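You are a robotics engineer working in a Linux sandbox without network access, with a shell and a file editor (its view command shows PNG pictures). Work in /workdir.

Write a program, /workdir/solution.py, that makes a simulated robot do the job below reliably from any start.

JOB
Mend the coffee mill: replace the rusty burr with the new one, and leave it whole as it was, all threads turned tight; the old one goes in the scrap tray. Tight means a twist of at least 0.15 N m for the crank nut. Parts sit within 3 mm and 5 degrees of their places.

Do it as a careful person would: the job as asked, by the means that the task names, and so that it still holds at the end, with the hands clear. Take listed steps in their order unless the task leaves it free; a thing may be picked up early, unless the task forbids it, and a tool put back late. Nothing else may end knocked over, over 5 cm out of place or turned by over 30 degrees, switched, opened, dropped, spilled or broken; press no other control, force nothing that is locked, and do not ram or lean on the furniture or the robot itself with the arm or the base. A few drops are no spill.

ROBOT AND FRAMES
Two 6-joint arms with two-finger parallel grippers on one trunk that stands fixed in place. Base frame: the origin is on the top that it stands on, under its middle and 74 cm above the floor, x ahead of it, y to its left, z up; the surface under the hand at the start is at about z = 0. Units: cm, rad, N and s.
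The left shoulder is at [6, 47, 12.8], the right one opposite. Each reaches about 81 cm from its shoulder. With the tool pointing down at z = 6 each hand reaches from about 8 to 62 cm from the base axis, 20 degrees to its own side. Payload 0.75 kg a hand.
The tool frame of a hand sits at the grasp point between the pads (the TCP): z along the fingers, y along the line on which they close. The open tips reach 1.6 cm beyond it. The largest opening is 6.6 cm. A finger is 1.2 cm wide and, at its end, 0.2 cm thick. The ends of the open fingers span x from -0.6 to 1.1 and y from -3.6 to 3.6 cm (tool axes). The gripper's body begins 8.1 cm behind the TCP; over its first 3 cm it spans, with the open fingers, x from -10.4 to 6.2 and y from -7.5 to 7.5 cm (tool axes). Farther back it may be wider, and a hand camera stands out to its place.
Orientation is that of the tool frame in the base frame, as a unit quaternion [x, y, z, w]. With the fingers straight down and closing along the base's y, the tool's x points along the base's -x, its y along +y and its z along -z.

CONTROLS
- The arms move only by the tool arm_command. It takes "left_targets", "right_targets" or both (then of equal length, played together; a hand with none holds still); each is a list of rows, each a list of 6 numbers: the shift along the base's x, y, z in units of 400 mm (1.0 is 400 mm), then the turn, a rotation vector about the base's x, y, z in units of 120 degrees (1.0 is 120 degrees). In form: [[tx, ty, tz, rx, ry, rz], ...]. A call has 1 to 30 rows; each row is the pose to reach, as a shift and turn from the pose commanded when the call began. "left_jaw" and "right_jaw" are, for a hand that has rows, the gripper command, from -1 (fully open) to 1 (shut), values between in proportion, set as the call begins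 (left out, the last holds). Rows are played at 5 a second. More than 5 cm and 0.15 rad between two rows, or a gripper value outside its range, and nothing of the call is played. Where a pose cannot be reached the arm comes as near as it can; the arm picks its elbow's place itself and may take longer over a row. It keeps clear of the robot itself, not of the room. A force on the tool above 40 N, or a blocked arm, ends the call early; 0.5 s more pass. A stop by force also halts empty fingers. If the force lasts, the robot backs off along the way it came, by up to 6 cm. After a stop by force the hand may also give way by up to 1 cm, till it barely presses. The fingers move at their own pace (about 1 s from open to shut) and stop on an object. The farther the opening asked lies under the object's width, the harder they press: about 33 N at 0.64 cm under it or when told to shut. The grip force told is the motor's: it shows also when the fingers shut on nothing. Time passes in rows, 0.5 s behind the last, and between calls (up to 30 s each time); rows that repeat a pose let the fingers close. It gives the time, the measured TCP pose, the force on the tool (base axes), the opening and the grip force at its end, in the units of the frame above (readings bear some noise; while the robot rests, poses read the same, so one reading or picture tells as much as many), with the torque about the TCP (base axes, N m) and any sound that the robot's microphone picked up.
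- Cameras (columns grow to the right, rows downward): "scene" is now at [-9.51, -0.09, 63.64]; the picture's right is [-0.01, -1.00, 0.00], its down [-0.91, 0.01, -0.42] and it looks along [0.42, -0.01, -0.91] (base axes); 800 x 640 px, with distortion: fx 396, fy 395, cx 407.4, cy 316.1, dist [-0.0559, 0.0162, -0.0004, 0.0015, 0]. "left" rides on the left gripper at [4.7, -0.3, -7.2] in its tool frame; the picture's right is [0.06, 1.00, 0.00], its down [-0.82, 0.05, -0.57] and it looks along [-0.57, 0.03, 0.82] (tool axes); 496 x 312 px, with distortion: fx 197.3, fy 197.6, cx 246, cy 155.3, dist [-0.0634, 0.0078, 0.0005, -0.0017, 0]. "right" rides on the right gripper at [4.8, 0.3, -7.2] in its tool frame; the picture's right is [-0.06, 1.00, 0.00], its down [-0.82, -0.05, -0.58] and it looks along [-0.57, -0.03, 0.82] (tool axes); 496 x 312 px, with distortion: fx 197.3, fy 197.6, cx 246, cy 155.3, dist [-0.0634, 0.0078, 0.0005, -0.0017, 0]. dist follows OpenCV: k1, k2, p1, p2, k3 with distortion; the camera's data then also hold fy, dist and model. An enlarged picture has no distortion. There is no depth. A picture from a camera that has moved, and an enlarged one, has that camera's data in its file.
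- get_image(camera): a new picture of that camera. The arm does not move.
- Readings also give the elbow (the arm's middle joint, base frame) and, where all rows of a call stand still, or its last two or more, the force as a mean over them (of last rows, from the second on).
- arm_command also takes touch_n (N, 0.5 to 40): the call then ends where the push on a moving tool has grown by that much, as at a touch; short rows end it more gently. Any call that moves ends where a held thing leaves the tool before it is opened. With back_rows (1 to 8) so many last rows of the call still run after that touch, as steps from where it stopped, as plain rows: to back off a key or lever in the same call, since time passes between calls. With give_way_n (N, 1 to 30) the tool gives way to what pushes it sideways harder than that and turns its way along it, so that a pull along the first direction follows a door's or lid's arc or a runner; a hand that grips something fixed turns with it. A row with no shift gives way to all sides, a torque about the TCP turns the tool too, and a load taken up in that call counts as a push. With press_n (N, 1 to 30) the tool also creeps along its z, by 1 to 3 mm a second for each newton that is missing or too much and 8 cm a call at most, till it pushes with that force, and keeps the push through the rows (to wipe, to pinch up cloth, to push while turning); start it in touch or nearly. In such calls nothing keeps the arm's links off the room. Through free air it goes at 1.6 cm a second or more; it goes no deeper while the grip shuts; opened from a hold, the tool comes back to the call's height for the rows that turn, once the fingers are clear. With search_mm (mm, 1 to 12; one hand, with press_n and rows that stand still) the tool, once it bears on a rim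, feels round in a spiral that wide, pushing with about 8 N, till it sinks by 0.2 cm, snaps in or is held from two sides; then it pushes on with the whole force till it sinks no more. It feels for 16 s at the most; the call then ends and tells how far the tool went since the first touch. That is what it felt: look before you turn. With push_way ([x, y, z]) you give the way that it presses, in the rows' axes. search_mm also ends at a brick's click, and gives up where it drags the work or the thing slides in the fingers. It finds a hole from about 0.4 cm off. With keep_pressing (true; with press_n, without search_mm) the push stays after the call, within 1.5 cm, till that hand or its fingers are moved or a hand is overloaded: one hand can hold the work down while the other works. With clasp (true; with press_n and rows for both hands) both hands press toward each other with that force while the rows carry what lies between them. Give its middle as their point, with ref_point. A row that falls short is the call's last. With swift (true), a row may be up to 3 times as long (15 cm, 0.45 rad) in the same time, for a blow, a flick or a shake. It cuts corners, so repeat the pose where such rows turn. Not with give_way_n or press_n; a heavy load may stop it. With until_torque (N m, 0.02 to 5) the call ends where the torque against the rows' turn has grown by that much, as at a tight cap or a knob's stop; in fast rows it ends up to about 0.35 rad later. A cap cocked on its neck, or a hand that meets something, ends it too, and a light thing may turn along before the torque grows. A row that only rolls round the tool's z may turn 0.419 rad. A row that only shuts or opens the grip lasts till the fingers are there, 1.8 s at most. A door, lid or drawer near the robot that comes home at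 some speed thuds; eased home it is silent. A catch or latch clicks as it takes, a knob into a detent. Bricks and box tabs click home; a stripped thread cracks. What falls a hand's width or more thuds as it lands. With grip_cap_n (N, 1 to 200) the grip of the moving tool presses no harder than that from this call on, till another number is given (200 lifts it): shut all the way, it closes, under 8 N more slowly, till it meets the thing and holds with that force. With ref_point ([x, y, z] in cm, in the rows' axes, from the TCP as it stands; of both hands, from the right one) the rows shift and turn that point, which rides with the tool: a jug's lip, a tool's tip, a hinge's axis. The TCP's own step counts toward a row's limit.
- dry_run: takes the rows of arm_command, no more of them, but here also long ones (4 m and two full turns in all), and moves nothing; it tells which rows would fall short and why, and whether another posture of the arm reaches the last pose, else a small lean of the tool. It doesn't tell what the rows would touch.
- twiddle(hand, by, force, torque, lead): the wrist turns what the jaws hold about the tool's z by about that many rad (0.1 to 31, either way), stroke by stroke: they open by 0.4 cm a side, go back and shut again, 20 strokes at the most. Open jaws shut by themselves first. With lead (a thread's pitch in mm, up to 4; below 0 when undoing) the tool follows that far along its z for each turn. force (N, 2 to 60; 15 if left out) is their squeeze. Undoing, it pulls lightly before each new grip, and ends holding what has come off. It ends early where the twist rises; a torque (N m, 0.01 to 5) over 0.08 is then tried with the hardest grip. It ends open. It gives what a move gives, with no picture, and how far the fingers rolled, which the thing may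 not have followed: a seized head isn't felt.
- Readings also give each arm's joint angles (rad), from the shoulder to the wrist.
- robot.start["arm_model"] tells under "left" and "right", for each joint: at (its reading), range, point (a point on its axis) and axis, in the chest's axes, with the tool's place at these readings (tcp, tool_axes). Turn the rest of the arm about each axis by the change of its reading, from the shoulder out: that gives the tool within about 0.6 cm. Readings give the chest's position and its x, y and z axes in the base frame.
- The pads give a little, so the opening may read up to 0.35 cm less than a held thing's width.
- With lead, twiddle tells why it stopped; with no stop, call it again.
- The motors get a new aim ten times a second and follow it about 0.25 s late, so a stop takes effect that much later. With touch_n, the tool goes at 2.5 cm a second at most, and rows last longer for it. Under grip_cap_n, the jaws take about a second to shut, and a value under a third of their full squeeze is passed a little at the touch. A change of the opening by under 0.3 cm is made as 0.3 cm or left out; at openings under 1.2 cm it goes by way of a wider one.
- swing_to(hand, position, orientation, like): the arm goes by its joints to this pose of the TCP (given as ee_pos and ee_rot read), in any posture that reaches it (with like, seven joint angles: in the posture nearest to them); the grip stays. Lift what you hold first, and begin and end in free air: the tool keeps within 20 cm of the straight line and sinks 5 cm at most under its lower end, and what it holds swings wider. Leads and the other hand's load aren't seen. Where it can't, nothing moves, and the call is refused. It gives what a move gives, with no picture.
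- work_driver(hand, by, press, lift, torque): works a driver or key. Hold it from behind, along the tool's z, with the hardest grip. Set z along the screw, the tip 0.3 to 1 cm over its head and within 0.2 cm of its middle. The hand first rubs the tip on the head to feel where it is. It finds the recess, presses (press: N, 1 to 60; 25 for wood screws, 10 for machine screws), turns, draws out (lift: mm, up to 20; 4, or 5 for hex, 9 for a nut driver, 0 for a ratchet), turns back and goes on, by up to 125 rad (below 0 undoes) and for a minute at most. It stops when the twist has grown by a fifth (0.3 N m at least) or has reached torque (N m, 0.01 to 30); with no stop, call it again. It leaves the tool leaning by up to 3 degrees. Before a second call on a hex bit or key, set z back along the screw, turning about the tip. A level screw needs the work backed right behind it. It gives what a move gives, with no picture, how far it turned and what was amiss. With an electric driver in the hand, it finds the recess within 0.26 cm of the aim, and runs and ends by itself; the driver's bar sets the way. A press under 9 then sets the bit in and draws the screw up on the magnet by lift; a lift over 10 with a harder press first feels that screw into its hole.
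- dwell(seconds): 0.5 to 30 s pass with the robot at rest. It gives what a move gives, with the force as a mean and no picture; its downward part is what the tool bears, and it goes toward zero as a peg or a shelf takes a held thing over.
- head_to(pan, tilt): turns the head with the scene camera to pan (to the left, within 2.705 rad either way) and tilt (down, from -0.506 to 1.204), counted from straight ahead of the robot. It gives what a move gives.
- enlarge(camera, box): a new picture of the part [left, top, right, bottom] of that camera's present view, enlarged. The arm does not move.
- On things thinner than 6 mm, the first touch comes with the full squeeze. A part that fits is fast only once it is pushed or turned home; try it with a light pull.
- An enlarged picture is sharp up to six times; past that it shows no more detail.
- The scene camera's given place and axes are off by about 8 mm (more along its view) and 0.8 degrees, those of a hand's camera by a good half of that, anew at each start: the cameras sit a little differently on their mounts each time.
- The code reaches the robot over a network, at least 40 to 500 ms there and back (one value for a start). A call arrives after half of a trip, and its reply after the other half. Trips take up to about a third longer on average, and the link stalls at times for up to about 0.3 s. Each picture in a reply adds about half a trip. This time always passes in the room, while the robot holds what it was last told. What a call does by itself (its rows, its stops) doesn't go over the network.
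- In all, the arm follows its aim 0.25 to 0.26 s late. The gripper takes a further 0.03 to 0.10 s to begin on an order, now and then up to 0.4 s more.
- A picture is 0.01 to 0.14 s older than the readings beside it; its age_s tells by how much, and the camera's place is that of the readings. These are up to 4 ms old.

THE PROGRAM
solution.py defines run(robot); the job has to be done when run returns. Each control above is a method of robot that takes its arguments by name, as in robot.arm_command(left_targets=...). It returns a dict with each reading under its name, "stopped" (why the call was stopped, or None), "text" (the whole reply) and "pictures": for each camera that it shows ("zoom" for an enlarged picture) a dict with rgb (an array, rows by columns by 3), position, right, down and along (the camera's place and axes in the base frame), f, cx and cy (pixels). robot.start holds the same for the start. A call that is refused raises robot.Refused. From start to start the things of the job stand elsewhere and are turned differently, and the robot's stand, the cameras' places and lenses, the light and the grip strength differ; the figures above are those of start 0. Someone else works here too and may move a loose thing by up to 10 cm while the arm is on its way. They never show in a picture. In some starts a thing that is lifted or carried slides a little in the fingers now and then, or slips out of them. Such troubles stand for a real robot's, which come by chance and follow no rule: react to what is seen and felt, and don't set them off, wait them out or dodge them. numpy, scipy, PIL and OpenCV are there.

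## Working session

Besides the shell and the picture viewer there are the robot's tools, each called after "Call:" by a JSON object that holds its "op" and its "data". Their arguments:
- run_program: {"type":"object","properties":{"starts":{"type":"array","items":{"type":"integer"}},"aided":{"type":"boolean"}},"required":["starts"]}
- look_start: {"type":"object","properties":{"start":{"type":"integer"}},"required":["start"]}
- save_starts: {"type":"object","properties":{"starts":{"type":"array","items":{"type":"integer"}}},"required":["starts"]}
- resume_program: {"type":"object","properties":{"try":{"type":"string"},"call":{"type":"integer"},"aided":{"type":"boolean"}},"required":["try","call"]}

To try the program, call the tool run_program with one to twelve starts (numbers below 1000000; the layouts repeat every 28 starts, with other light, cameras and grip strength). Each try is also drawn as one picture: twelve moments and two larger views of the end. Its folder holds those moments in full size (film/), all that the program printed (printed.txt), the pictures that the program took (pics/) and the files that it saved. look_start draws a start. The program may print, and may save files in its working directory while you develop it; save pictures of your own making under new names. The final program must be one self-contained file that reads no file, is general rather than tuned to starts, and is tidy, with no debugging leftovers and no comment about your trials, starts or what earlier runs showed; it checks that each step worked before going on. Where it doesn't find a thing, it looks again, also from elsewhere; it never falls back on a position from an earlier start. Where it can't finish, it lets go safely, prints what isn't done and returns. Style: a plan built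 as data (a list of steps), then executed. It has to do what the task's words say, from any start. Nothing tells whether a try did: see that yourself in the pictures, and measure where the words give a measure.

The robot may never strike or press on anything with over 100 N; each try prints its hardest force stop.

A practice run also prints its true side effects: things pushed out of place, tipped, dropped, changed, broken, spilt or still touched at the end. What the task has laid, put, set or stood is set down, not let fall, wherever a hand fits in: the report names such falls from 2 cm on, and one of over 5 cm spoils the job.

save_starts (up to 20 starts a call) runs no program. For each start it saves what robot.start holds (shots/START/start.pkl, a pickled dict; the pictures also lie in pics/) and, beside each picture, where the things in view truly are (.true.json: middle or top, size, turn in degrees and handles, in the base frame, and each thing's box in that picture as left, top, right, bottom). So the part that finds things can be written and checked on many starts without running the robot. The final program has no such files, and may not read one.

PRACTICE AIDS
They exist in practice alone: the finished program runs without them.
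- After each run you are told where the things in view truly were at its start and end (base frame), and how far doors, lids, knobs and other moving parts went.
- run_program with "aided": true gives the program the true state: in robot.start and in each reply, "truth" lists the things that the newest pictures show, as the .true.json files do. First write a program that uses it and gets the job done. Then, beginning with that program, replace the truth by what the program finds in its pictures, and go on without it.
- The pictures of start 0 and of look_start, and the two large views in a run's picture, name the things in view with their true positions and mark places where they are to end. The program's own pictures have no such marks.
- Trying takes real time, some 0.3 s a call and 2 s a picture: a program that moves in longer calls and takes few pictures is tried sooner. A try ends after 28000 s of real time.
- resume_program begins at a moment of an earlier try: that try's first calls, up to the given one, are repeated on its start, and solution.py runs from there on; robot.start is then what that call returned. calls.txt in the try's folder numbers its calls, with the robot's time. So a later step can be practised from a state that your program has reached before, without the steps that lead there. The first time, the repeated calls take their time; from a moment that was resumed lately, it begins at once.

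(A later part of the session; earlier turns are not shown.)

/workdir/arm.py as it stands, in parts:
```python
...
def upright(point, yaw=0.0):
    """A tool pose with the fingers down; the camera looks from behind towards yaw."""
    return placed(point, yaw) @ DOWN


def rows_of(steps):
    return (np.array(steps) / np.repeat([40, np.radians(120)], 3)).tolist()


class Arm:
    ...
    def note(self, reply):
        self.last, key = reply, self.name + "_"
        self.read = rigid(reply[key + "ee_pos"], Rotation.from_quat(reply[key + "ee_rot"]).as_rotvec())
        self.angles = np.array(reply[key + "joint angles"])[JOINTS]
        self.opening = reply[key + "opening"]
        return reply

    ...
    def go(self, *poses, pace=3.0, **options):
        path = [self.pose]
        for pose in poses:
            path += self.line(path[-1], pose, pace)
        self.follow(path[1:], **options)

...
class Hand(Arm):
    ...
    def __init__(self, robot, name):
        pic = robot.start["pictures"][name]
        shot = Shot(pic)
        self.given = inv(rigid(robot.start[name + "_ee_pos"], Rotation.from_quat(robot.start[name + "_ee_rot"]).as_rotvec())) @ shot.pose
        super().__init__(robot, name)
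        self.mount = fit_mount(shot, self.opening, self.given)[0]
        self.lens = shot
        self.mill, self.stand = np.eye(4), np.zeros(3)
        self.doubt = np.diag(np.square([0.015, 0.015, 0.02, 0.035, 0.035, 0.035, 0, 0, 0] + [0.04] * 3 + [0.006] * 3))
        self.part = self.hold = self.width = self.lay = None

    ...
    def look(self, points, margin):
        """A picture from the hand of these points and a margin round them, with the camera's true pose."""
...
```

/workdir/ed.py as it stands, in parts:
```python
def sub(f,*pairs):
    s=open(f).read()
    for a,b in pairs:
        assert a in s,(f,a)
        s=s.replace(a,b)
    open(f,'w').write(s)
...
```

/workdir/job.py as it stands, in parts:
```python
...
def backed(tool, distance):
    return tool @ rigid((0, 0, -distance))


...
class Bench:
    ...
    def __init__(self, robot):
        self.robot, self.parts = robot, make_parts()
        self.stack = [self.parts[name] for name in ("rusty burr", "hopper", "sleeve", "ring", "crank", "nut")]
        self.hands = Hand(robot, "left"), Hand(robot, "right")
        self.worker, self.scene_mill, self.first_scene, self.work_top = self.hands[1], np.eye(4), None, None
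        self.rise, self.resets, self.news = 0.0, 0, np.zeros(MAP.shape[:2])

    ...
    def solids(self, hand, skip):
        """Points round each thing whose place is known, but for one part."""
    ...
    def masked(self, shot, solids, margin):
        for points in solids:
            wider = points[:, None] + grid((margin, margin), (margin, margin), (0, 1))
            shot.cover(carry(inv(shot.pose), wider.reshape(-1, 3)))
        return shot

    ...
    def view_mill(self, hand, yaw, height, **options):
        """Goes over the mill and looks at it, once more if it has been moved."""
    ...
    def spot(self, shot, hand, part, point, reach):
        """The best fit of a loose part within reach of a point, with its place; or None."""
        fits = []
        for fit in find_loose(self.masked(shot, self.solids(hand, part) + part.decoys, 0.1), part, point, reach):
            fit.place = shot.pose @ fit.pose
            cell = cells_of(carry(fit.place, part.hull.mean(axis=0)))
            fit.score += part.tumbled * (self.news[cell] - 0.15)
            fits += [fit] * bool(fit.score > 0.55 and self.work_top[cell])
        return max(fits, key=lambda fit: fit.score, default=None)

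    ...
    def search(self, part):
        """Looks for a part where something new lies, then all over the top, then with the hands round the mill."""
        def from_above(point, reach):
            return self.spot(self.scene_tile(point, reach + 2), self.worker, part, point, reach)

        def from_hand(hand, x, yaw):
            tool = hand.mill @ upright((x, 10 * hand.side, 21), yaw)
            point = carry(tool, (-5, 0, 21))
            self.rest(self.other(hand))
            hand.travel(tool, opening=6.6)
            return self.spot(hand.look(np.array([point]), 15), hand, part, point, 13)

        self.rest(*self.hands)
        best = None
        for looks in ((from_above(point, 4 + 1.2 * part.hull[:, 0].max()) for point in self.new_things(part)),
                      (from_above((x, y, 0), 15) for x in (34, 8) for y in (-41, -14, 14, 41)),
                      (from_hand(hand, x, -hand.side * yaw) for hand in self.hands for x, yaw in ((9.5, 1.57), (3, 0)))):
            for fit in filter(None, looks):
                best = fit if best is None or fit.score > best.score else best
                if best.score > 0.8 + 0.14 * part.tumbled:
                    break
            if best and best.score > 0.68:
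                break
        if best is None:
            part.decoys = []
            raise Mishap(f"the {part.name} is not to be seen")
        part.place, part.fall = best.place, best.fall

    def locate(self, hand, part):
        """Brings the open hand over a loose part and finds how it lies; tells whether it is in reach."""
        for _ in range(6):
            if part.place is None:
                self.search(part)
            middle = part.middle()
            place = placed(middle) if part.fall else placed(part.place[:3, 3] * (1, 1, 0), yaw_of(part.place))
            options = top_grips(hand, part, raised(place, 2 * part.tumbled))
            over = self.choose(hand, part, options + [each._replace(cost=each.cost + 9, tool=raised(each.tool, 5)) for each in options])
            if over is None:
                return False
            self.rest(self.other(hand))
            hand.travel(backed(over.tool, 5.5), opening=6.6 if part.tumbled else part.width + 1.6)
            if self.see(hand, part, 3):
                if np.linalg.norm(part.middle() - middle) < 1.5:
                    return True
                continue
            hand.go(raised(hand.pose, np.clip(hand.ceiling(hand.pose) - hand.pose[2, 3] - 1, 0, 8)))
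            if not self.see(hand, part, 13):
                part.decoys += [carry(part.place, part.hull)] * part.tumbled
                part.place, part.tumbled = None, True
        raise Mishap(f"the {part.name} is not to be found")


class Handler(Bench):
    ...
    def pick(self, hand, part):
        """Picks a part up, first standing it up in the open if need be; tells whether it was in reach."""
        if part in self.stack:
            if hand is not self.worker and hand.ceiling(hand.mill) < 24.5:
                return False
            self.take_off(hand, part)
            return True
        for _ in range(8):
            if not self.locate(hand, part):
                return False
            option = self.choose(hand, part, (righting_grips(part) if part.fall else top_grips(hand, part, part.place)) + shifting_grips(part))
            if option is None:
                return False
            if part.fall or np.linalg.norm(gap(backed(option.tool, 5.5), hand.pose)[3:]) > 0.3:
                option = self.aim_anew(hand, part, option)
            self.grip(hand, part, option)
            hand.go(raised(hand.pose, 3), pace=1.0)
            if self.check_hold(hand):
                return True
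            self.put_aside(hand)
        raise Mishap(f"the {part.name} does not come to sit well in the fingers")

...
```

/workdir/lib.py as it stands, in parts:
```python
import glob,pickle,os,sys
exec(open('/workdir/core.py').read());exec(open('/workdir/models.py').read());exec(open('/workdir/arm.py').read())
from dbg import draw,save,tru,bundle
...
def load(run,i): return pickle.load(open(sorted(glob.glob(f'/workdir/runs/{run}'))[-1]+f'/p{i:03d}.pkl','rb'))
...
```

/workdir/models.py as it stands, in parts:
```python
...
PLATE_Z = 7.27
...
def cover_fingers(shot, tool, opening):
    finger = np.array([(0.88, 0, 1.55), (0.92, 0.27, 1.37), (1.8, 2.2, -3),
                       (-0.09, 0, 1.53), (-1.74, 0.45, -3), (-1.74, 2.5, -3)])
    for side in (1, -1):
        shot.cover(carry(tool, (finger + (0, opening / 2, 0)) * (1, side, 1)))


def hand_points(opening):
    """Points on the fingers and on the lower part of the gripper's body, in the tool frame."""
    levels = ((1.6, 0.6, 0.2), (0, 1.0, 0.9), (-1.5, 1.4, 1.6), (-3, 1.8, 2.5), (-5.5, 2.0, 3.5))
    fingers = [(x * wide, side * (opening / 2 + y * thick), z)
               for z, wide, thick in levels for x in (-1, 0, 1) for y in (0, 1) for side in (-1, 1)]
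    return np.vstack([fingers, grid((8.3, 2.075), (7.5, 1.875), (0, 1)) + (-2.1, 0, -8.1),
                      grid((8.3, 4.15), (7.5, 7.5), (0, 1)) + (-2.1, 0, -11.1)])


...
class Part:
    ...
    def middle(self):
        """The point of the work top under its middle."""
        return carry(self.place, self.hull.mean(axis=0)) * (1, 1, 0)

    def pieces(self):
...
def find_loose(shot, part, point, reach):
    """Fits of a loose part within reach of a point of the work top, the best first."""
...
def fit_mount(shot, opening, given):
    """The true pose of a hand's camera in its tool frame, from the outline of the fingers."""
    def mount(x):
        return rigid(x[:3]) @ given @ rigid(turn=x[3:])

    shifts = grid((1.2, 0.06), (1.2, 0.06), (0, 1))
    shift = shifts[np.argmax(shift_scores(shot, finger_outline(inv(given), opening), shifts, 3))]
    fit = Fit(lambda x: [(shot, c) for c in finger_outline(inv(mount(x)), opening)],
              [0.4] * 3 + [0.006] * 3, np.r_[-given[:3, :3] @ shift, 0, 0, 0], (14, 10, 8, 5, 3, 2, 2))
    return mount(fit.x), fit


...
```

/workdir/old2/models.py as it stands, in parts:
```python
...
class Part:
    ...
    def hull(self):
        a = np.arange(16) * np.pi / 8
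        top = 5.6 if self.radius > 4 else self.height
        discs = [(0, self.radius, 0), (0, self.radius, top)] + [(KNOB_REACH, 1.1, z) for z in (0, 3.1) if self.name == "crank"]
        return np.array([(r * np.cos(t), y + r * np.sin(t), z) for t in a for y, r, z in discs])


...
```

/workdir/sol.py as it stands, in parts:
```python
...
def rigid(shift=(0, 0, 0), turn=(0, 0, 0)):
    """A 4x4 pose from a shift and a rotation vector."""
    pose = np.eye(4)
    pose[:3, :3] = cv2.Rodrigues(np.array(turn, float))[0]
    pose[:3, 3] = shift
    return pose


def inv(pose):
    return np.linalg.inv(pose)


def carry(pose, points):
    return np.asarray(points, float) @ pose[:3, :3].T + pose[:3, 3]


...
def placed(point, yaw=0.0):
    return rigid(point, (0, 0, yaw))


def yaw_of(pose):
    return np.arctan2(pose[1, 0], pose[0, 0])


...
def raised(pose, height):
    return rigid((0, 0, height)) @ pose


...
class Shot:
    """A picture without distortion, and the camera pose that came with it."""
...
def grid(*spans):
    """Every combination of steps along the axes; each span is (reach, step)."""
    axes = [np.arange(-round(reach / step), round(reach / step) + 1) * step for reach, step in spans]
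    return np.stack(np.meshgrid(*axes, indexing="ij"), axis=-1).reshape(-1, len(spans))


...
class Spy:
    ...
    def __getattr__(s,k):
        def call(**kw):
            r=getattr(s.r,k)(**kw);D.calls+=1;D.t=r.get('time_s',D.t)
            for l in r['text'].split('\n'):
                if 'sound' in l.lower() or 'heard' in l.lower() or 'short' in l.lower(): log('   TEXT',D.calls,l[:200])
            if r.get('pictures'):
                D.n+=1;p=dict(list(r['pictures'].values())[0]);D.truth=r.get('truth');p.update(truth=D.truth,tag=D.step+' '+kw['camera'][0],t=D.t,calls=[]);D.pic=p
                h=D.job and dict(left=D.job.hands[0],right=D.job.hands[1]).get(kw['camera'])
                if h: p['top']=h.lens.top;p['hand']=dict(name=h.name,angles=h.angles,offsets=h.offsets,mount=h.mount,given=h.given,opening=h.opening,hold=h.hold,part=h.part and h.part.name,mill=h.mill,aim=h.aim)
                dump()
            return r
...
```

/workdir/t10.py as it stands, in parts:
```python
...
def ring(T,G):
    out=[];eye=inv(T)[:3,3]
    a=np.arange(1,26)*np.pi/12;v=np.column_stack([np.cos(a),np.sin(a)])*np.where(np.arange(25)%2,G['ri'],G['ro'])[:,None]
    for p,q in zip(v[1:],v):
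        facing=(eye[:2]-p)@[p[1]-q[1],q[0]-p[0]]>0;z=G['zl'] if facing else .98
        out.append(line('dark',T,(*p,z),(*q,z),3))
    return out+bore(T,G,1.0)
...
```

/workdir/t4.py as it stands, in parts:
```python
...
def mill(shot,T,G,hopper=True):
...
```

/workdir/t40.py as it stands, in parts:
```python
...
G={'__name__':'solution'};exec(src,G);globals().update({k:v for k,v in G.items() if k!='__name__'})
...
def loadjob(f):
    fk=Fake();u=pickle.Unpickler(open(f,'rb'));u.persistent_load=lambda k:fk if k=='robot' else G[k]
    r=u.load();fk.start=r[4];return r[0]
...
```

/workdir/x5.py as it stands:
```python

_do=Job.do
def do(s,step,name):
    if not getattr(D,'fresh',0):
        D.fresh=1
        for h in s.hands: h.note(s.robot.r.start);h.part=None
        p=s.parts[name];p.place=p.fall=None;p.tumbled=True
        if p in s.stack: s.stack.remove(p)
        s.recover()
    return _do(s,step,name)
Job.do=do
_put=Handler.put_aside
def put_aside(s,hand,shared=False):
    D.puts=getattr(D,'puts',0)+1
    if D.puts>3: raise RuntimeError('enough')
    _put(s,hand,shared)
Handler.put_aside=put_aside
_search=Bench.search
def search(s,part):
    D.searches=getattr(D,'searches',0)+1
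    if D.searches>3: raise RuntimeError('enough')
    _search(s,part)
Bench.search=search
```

View /workdir/v/a.png

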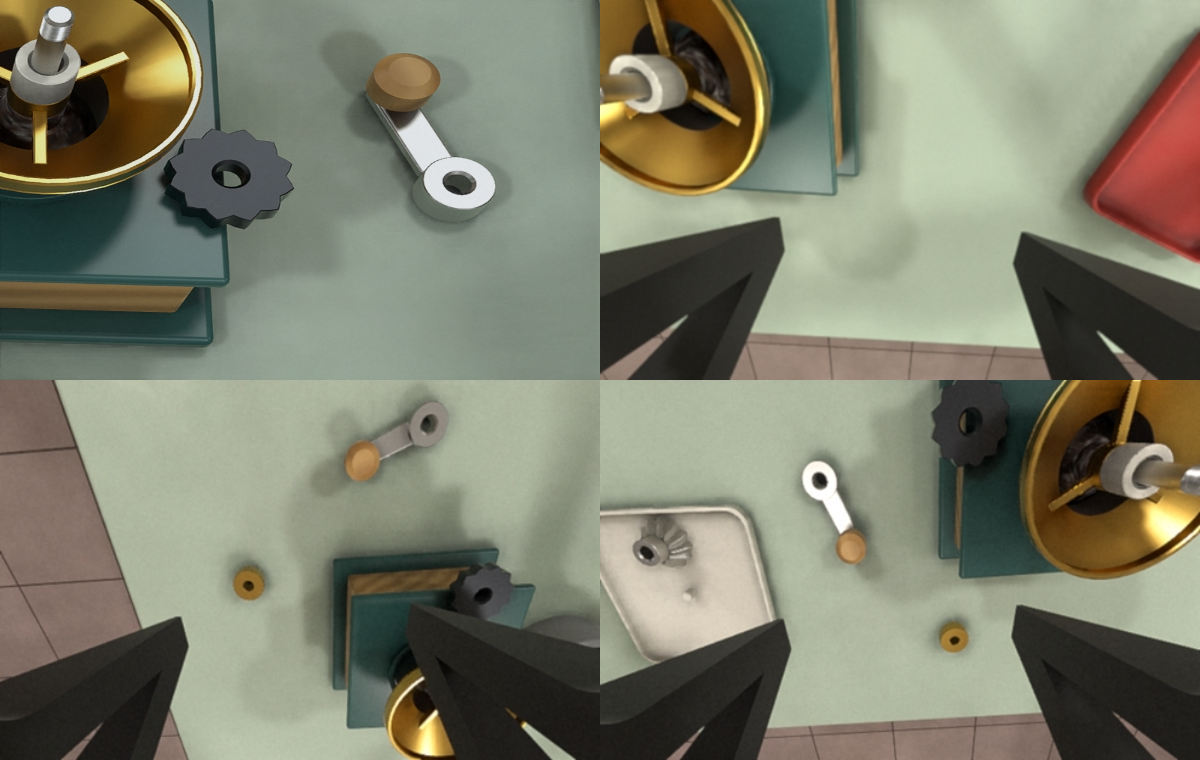

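```bash
cd /workdir && python - <<'E'
from ed import *
sub('models.py',('''        """The point of the work top under its middle."""
        return carry(self.place, self.hull.mean(axis=0)) * (1, 1, 0)
''','''        """The point under its middle, on the work top or on the mill's plate."""
        x, y, z = carry(self.place, self.hull.mean(axis=0))
        return np.array([x, y, PLATE_Z * (z > PLATE_Z)])
'''),
("""                      grid((8.3, 4.15), (7.5, 7.5), (0, 1)) + (-2.1, 0, -11.1)])""",
"""                      grid((8.3, 4.15), (7.5, 7.5), (0, 1)) + (-2.1, 0, -11.1), grid((1.3, 1.3), (2, 2), (0, 1)) + (4.8, 0, -7.1)])"""),
('"""Points on the fingers and on the lower part of the gripper\'s body, in the tool frame."""','"""Points on the fingers, the lower part of the gripper\'s body and the camera, in the tool frame."""'))
sub('job.py',
('''        fits = []
        for fit in find_loose(self.masked(shot, self.solids(hand, part) + part.decoys, 0.1), part, point, reach):
''','''        fits, higher = [], [points for points in self.solids(hand, part) + part.decoys if points[:, 2].max() > point[2] + 0.5]
        for fit in find_loose(self.masked(shot, higher, 0.1), part, point, reach):
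'''),
('''        """Looks for a part where something new lies, then all over the top, then with the hands round the mill."""''',
'''        """Looks for a part where something new lies, then all over the top, then with the hands on and round the mill."""'''),
('''        def from_hand(hand, x, yaw):
            tool = hand.mill @ upright((x, 10 * hand.side, 21), yaw)
''','''        def on_plate(hand, yaw):
            self.view_mill(hand, yaw, 25, opening=6.6)
            point = raised(hand.mill, PLATE_Z)[:3, 3]
            return self.spot(hand.look(np.array([point]), 9), hand, part, point, 6.5)

        def from_hand(hand, x, yaw):
            tool = hand.mill @ upright((x, 10 * hand.side, 21), yaw)
'''),
('''for x, yaw in ((9.5, 1.57), (3, 0)))):
''','''for x, yaw in ((9.5, 1.57), (3, 0))),
                      (on_plate(self.worker, -self.worker.side * yaw) for yaw in (0, 1.57) if part.tumbled)):
'''),
("placed(part.place[:3, 3] * (1, 1, 0), yaw_of(part.place))","placed((*part.place[:2, 3], middle[2]), yaw_of(part.place))"),
("            hand.go(raised(hand.pose, 3), pace=1.0)\n            if self.check_hold","            hand.go(backed(hand.pose, 3), pace=1.0)\n            if self.check_hold"))
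sub('arm.py',("""        self.given = inv(rigid(robot.start[name + "_ee_pos"], Rotation.from_quat(robot.start[name + "_ee_rot"]).as_rotvec())) @ shot.pose
        super().__init__(robot, name)
        self.mount = fit_mount(shot, self.opening, self.given)[0]
        self.lens = shot
""","""        super().__init__(robot, name)
        self.lens = Shot(robot.start["pictures"][name])
        self.mount = fit_mount(self.lens, self.opening, inv(tool_pose(robot.start, name)) @ self.lens.pose)
"""),
("""        pic = robot.start["pictures"][name]
        shot = Shot(pic)
""",""),
("""        self.read = rigid(reply[key + "ee_pos"], Rotation.from_quat(reply[key + "ee_rot"]).as_rotvec())
""","""        self.read = tool_pose(reply, self.name)
"""),
("def rows_of(steps):","""def tool_pose(reply, name):
    return rigid(reply[name + "_ee_pos"], Rotation.from_quat(reply[name + "_ee_rot"]).as_rotvec())


def rows_of(steps):"""))
sub('models.py',("    return mount(fit.x), fit\n","    return mount(fit.x)\n"))
sub('dev.py',("given=h.given,",""))
E
cat > t48.py <<'E'
from t40 import *
import lib
G['dbg']=lambda *a:None
job=loadjob('runs/035_start53/s4.pkl');h=job.hands[1];ring=job.parts['ring'];job.stack.remove(ring);ring.tumbled=True
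G['find_loose']=G['_find_loose'];G['find_part']=G['_find_part']
for i in (86,98,99):
    p=lib.load('035_start53',i);c=[c for c in p['calls'] if c['kind']=='loose'][0]
    s=Shot(p,p.get('top'));s.pose=c['pose']
    if 'hand' in p: cover_fingers(s,inv(p['hand']['mount']),p['hand']['opening'])
    f=job.spot(s,h,ring,raised(h.mill,PLATE_Z)[:3,3],6.5);print(i,f and (f.share,f.score,f.place[:3,3]),h.mill[:3,3])
E
./build.sh 5 runs/035_start53/s4.pkl x5.py; cp solution.py sol.py; python t48.py
```

```text
86 (np.float64(0.7623141625857411), np.float64(0.7898693302607595), array([ 12.3 , -11.02,   7.26])) [14.78 -5.12  0.01]
98 None [14.78 -5.12  0.01]
99 (np.float64(0.7004180117224277), np.float64(0.6452585025404514), array([ 12.75, -11.2 ,   7.3 ])) [14.78 -5.12  0.01]
```

```bash
cd /workdir && ls && wc -l core.py models.py arm.py job.py head.py solution.py && cat final.py && cat build.sh && cat lq.sh
```

```text
arm.py
build.sh
cal1.pkl
core.py
dbg.py
dev.py
dev0.py
dev1.py
dev2.py
ed.py
final.py
good_033.py
head.py
job.py
job_roll.py
kin.py
layouts.txt
lg.sh
lib.py
lq.sh
models.py
mont.py
old
old2
pics
pm.py
rect.py
runs
shots
sol.py
solution.py
start0
t1.py
t10.py
t11.py
t12.py
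t13.py
t14.py
t15.py
t16.py
t17.py
t18.py
t19.py
t2.py
t20.py
t21.py
t22.py
t23.py
t24.py
t25.py
t26.py
t27.py
t28.py
t29.py
t3.py
t30.py
t31.py
t32.py
t33.py
t34.py
t35.py
t36.py
t37.py
t38.py
t39.py
t4.py
t40.py
t41.py
t42.py
t43.py
t44.py
t45.py
t46.py
t47.py
t48.py
t5.py
t6.py
t7.py
t8.py
t9.py
v
x1.py
x2.py
x3.py
x4.py
x5.py
x6.py
   334 core.py
   468 models.py
   263 arm.py
   794 job.py
     6 head.py
  1965 solution.py
  3830 total
import re
s=''.join(open(f).read() for f in ('head.py','core.py','models.py','arm.py','job.py'))
s=re.sub(r'(?m)^ *dbg\(.*\n','',s)
assert 'dbg' not in s
open('solution.py','w').write(s)
#!/bin/bash
# build.sh [last] [resume pkl] [extra file]
cd /workdir
R=None; [ -n "$2" ] && R="'/workdir/$2'"
( cat core.py models.py arm.py job.py dev.py; echo "LAST=${1:-None};RESUME=$R"; [ -n "$3" ] && cat $3 ) > solution.py
python -c "import solution"
#!/bin/bash
# lq.sh run : compact log
grep -v "TEXT.*short" runs/$1/log.txt | sed -E 's/ +/ /g;s/\[ /[/g;s/; the commanded.*//;s/TRUE/T/;s/F=.*o=/o=/;s/ sh=/ /;s/ su=/ /;s/ sc=/ S/;s/ next=/ n/;s/d=\[[^]]*\] //;s/ g=.*//' | cut -c1-${W:-140}
```

```bash
cd /workdir && cat head.py core.py
```

```text
"""Mends the coffee mill: takes it apart, swaps the rusty burr for the new one and builds it up again.

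Things are found by fitting their outlines to edges in the pictures. Each sight of the mill also
corrects the arm's joint offsets, so that a part can be lowered over the spindle by eye.
PLAN lists the steps; each checks its own result and is begun again after a mishap.
"""
import copy
from collections import namedtuple
from itertools import product

import cv2
import numpy as np
from scipy.ndimage import distance_transform_edt, gaussian_filter1d
from scipy.spatial.transform import Rotation

# ---------------------------------------------------------------- geometry


def rigid(shift=(0, 0, 0), turn=(0, 0, 0)):
    """A 4x4 pose from a shift and a rotation vector."""
    pose = np.eye(4)
    pose[:3, :3] = cv2.Rodrigues(np.array(turn, float))[0]
    pose[:3, 3] = shift
    return pose


def inv(pose):
    return np.linalg.inv(pose)


def carry(pose, points):
    return np.asarray(points, float) @ pose[:3, :3].T + pose[:3, 3]


def turn_of(pose):
    return Rotation.from_matrix(pose[:3, :3]).as_rotvec()


def unit(v):
    return v / (np.linalg.norm(v, axis=-1, keepdims=True) + 1e-12)


def wrap(angle, period=2 * np.pi):
    return (angle + period / 2) % period - period / 2


def placed(point, yaw=0.0):
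    return rigid(point, (0, 0, yaw))


def yaw_of(pose):
    return np.arctan2(pose[1, 0], pose[0, 0])


def tilt_of(pose):
    return np.arccos(min(abs(pose[2, 2]), 1))


def raised(pose, height):
    return rigid((0, 0, height)) @ pose


def nudged(pose, x, pivot):
    """The pose, shifted by x[:3] and turned by x[3:] about a height on its axis, in its own frame."""
    return pose @ rigid(np.add((0, 0, pivot), x[:3]), x[3:]) @ rigid((0, 0, -pivot))


def gap(a, b):
    """The shift and the turn that take pose b to pose a."""
    return np.r_[a[:3, 3] - b[:3, 3], turn_of(a @ inv(b))]


def moved(pose, step):
    out = rigid(turn=step[3:]) @ pose
    out[:3, 3] = pose[:3, 3] + step[:3]
    return out


def ramp(x, low, high):
    """0 at low, 1 at high, straight between."""
    return np.clip((x - low) / (high - low), 0, 1)


# ---------------------------------------------------------------- pictures


class Shot:
    """A picture without distortion, and the camera pose that came with it."""

    def __init__(self, pic, top=None):
        rgb = np.ascontiguousarray(pic["rgb"])
        self.f, self.centre = pic["f"], np.array([pic["cx"], pic["cy"]])
        if "dist" in pic:
            lens = np.array([[self.f, 0, pic["cx"]], [0, pic["fy"], pic["cy"]], [0, 0, 1]])
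            ideal = lens.copy()
            ideal[1, 1] = self.f
            rgb = cv2.undistort(rgb, lens, np.array(pic["dist"], float), None, ideal)
        self.rgb = rgb.astype(np.float32)
        self.size = np.array(rgb.shape[1::-1])
        self.pose = np.eye(4)
        axes = np.column_stack([pic["right"], pic["down"], pic["along"]])
        self.pose[:3, :3] = Rotation.from_matrix(axes).as_matrix()
        self.pose[:3, 3] = pic["position"]
        self.top = self._top_colour(np.float32([150, 165, 142]) if top is None else top)
        self.rgb /= self.top
        self.clear = np.ones(rgb.shape[:2], np.uint8)

    def _top_colour(self, usual):
        """The colour of the lit work top: the commonest pale green, used as white."""
        px = cv2.blur(self.rgb, (3, 3))[::4, ::4].reshape(-1, 3) + 1
        green = np.log(px[:, 1] ** 2 / (px[:, 0] * px[:, 2]))
        warm = np.log(px[:, 0] / px[:, 2])
        px = px[(green > 0.1) & (green < 0.45) & (np.abs(warm) < 0.35) & (px[:, 1] > 60)]
        if len(px) < 300:
            return usual
        return np.median(px[px[:, 1] >= np.median(px[:, 1])], axis=0)

    def coarser(self, f):
        """The same picture with this focal length, if that makes it smaller."""
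        other, scale = copy.copy(self), min(f / self.f, 1)
        other.rgb, other.clear = (cv2.resize(a, None, fx=scale, fy=scale, interpolation=cv2.INTER_AREA) for a in (self.rgb, self.clear))
        other.f, other.centre, other.size = self.f * scale, (self.centre + 0.5) * scale - 0.5, np.array(other.clear.shape[::-1])
        return other

    def project(self, points):
        """Pixels of points given in the camera's frame."""
        return points[..., :2] / np.maximum(points[..., 2:], 0.1) * self.f + self.centre

    def box_round(self, points, margin):
        """The part of the picture that shows these points and so many cm round them."""
        uv, room = self.project(points), margin * self.f / np.maximum(points[:, 2:], 3)
        low, high = np.clip([(uv - room).min(axis=0), (uv + room).max(axis=0)], 0, self.size)
        half = self.size / 2 * max(*((high - low) / self.size), 0.2)
        middle = np.clip((low + high) / 2, half, self.size - half)
        return np.r_[middle - half, middle + half].round().tolist()

    def cover(self, points):
        """Marks what lies behind the hull of these points as hidden."""
        hull = cv2.convexHull(np.int32(np.round(self.project(points))))
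        cv2.fillConvexPoly(self.clear, hull, 0)
        cv2.polylines(self.clear, [hull], True, 0, 7)

    def within(self, uv):
        inside = np.all((uv >= 2) & (uv <= self.size - 3), axis=-1)
        at = np.clip(np.round(uv), 0, self.size - 1).astype(int)
        return inside & (self.clear[at[..., 1], at[..., 0]] > 0)

    def colours(self, uv):
        count = uv.size // 2
        rows = np.resize(np.float32(uv), (count // 512 + 1, 512, 2))
        found = cv2.remap(self.rgb, rows, None, cv2.INTER_LINEAR, borderMode=cv2.BORDER_REPLICATE)
        return found.reshape(-1, 3)[:count].reshape(uv.shape[:-1] + (3,))


def light(c):
    return c.mean(axis=-1)


def warmth(c):
    """Above 0 for brass, wood and rust, below 0 for the mill's teal."""
    return np.log((c[..., 0] + 0.04) / (c[..., 2] + 0.04))


def redness(c):
    return np.log((c[..., 0] + 0.04) / (c[..., 1] + 0.04))


def greenness(c):
    """About 0 for the work top, below 0 for grey things."""
    return np.log((c[..., 1] + 0.04) ** 2 / ((c[..., 0] + 0.04) * (c[..., 2] + 0.04)))


def is_top(c):
    return ramp(light(c), 0.3, 0.45) * ramp(np.abs(warmth(c)), 0.25, 0.15)


def is_teal(c):
    return ramp(warmth(c), -0.1, -0.25) * ramp(light(c), 0.85, 0.7)


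def is_brass(c):
    return ramp(warmth(c), 0.35, 0.7)


def is_red(c):
    return ramp(redness(c), 0.6, 0.9)


def is_rust(c):
    return ramp(redness(c), 0.12, 0.25) - is_red(c)


def is_steel(c):
    return ramp(greenness(c), -0.05, -0.15) * ramp(np.abs(warmth(c)), 0.35, 0.2) * ramp(light(c), 0.25, 0.4)


def is_dark(c):
    return ramp(light(c), 0.55, 0.4)


def is_iron(c):
    return ramp(light(c), 0.85, 0.6) * ramp(greenness(c), -0.03, -0.1) * ramp(np.abs(warmth(c)), 0.35, 0.2)


# Each kind of edge weighs a step from the colour inside it to the colour outside.
EDGE_KINDS = {
    "any": lambda a, b: 1.0,
    "dark": lambda a, b: is_dark(a) * ramp(light(b) - light(a), 0.03, 0.12),
    "teal": lambda a, b: is_top(b) * ramp(light(b) - light(a), 0.03, 0.12) * ramp(warmth(a) - warmth(b), 0.0, -0.15),
    "brass": lambda a, b: ramp(warmth(a), 0.05, 0.3) * ramp(warmth(b), 0.25, 0.1),
    "warm": lambda a, b: np.maximum(ramp(warmth(a) - warmth(b), 0.05, 0.2), is_red(b) - is_red(a)),
}


class Curve:
    """Samples of an edge in the camera's frame; its inside lies to the right of its run."""

    def __init__(self, kind, points, runs, seen=True, weight=1.0, swell=0.0):
        self.kind, self.points, self.runs, self.weight, self.swell = kind, points, runs, weight, swell
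        self.seen, self.round = np.broadcast_to(seen, len(points)), False

    def weighed(self, weight):
        self.weight *= weight
        return self

    def thinned(self, step):
        return Curve(self.kind, self.points[::step], self.runs[::step], self.seen[::step], self.weight, self.swell)

    def pixels(self, shot):
        uv = shot.project(self.points)
        run = unit(shot.project(self.points + 0.01 * self.runs) - uv)
        normal = np.column_stack([run[:, 1], -run[:, 0]])
        return uv + normal * (self.swell * shot.f / self.points[:, 2:]), normal


def line(kind, pose, a, b, count, **options):
    a, b = carry(pose, [a, b])
    share = (np.arange(count)[:, None] + 0.5) / count
    return Curve(kind, a + share * (b - a), np.tile(unit(b - a), (count, 1)), **options)


def edge_scores(shot, curve, reach):
    """For each sample, how much like the curve's edge each step along its normal looks."""
    uv, normal = curve.pixels(shot)
    steps = np.arange(-reach - 3, reach + 3.01, 0.5)
    along = uv[:, None] + steps[:, None] * normal[:, None]
    side = np.column_stack([-normal[:, 1], normal[:, 0]])[:, None]
    strip = sum(shot.colours(along + k * side) for k in (-1, 0, 1)) / 3
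    slope = np.linalg.norm(gaussian_filter1d(strip, 1.4, axis=1, order=1), axis=-1) * 2
    strip = gaussian_filter1d(strip, 1.0, axis=1)
    fits = EDGE_KINDS[curve.kind](strip[:, :-10], strip[:, 10:]) * shot.within(along[:, 5:-5])
    return uv, normal, steps[5:-5], slope[:, 5:-5], fits * curve.seen[:, None]


def find_edges(shot, curve, reach):
    """The best edge near each sample: its pixel, its normal and a weight from 0 to 1."""
    uv, normal, steps, slope, fits = edge_scores(shot, curve, reach)
    peak = np.zeros(slope.shape, bool)
    peak[:, 1:-1] = (slope[:, 1:-1] > slope[:, :-2]) & (slope[:, 1:-1] >= slope[:, 2:])
    worth = peak * fits * ramp(slope, 0.012, 0.05)
    best = np.argmax(worth * np.sqrt(slope) * np.exp(-0.7 * (steps / reach) ** 2), axis=1)
    best, row = np.clip(best, 1, len(steps) - 2), np.arange(len(uv))
    a, b, c = slope[row, best - 1], slope[row, best], slope[row, best + 1]
    offset = steps[best] + 0.25 * np.clip((a - c) / (a - 2 * b + c - 1e-9), -1, 1)
    return uv + offset[:, None] * normal, normal, worth[row, best]


class Fit:
    """Fits model(x) -> [(shot, curve), ...] to the edges in the pictures, x about 0 +- spread."""

    def __init__(self, model, spread, start=None, reaches=(8, 5, 3, 2, 2), noise=0.7):
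        spread = np.array(spread, float)
        x = np.zeros(len(spread)) if start is None else np.array(start, float)
        for reach in reaches:
            pairs = model(x)
            found = [find_edges(shot, curve, reach) for shot, curve in pairs]
            target, normal, worth = (np.concatenate(part) for part in zip(*found))
            trust = np.concatenate([np.full(len(c.points), c.weight) for _, c in pairs])

            def misses(y):
                uv = np.concatenate([c.pixels(s)[0] for s, c in model(y)])
                return np.sum((uv - target) * normal, axis=1)

            miss = misses(x)
            slopes = np.column_stack([(misses(x + 1e-4 * e) - miss) / 1e-4 for e in np.eye(len(x))])
            step = np.zeros(len(x))
            for scale in np.geomspace(reach, max(0.5, reach / 5), 8):
                w = worth * trust / (1 + ((miss + slopes @ step) / scale) ** 2) ** 2 / noise ** 2
                info = slopes.T @ (w[:, None] * slopes) + np.diag(spread ** -2)
                step = np.linalg.solve(info, -slopes.T @ (w * miss) - x / spread ** 2)
            x = x + step
        self.x, self.info, self.error = x, info, np.sqrt(np.diag(np.linalg.inv(info)))
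        self.pairs, self.miss, self.worth, self.target = model(x), misses(x), worth, target
        seen = np.concatenate([c.seen & s.within(c.pixels(s)[0]) for s, c in self.pairs])
        self.hits = seen * worth * np.exp(-0.5 * (self.miss / 0.8) ** 2)
        self.support = float(np.sum(self.hits * trust))
        self.share = self.support / max(np.sum(seen * trust), 1e-9)


def grid(*spans):
    """Every combination of steps along the axes; each span is (reach, step)."""
    axes = [np.arange(-round(reach / step), round(reach / step) + 1) * step for reach, step in spans]
    return np.stack(np.meshgrid(*axes, indexing="ij"), axis=-1).reshape(-1, len(spans))


def shift_scores(shot, curves, shifts, width=1.5):
    """For each shift in the camera's frame, the share of the curves that it lays on edges."""
    total, count = np.zeros(len(shifts)), 1e-9
    for curve in curves:
        if curve.seen.any():
            uv, normal = curve.pixels(shot)
            swell = (uv - shot.project(curve.points))[curve.seen, None]
            uv = shot.project(curve.points[curve.seen, None] + shifts) + swell
            across = width * normal[curve.seen, None]
            a, b, c, d = (shot.colours(uv + k) for k in (-across, across, across[..., ::-1] * (1, -1), across[..., ::-1] * (-1, 1)))
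            step = np.linalg.norm(a - b, axis=-1) - np.linalg.norm(c - d, axis=-1)
            total += curve.weight * np.sum(EDGE_KINDS[curve.kind](a, b) * np.sqrt(ramp(step, 0.02, 0.25)) * shot.within(uv), axis=0)
            count += curve.weight * len(uv)
    return total / count


def circle(kind, pose, radius, z, count, side=0, centred=True, **options):
    """A circle about the pose's z; side 1 keeps the half that faces the camera, -1 the other."""
    a = np.arange(count) * 2 * np.pi / count
    out = np.column_stack([np.cos(a), np.sin(a), np.zeros(count)]) @ pose[:3, :3].T
    points = carry(pose, [0, 0, z]) + out * np.reshape(radius, (-1, 1))
    facing = -np.sum(out * unit(points), axis=1)
    curve = Curve(kind, points, np.cross(out, pose[:3, 2]), side * facing >= 0, **options)
    curve.round = centred
    return curve


def flanks(kind, pose, low, high, count, **options):
    """The two straight outlines of a cone about the pose's z; low and high are (z, radius)."""
    eye = inv(pose)[:3, 3]
    level = low[1] + (high[1] - low[1]) * (eye[2] - low[0]) / (high[0] - low[0])
    middle, half = np.arctan2(eye[1], eye[0]), np.arccos(np.clip(level / (np.hypot(*eye[:2]) + 1e-9), -1, 1))
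    a, b, c, d = ((r * np.cos(t), r * np.sin(t), z) for t in (middle - half, middle + half) for z, r in (low, high))
    options["seen"] = 0.5 < half < 2.6
    return [line(kind, pose, a, b, count, **options), line(kind, pose, d, c, count, **options)]
```

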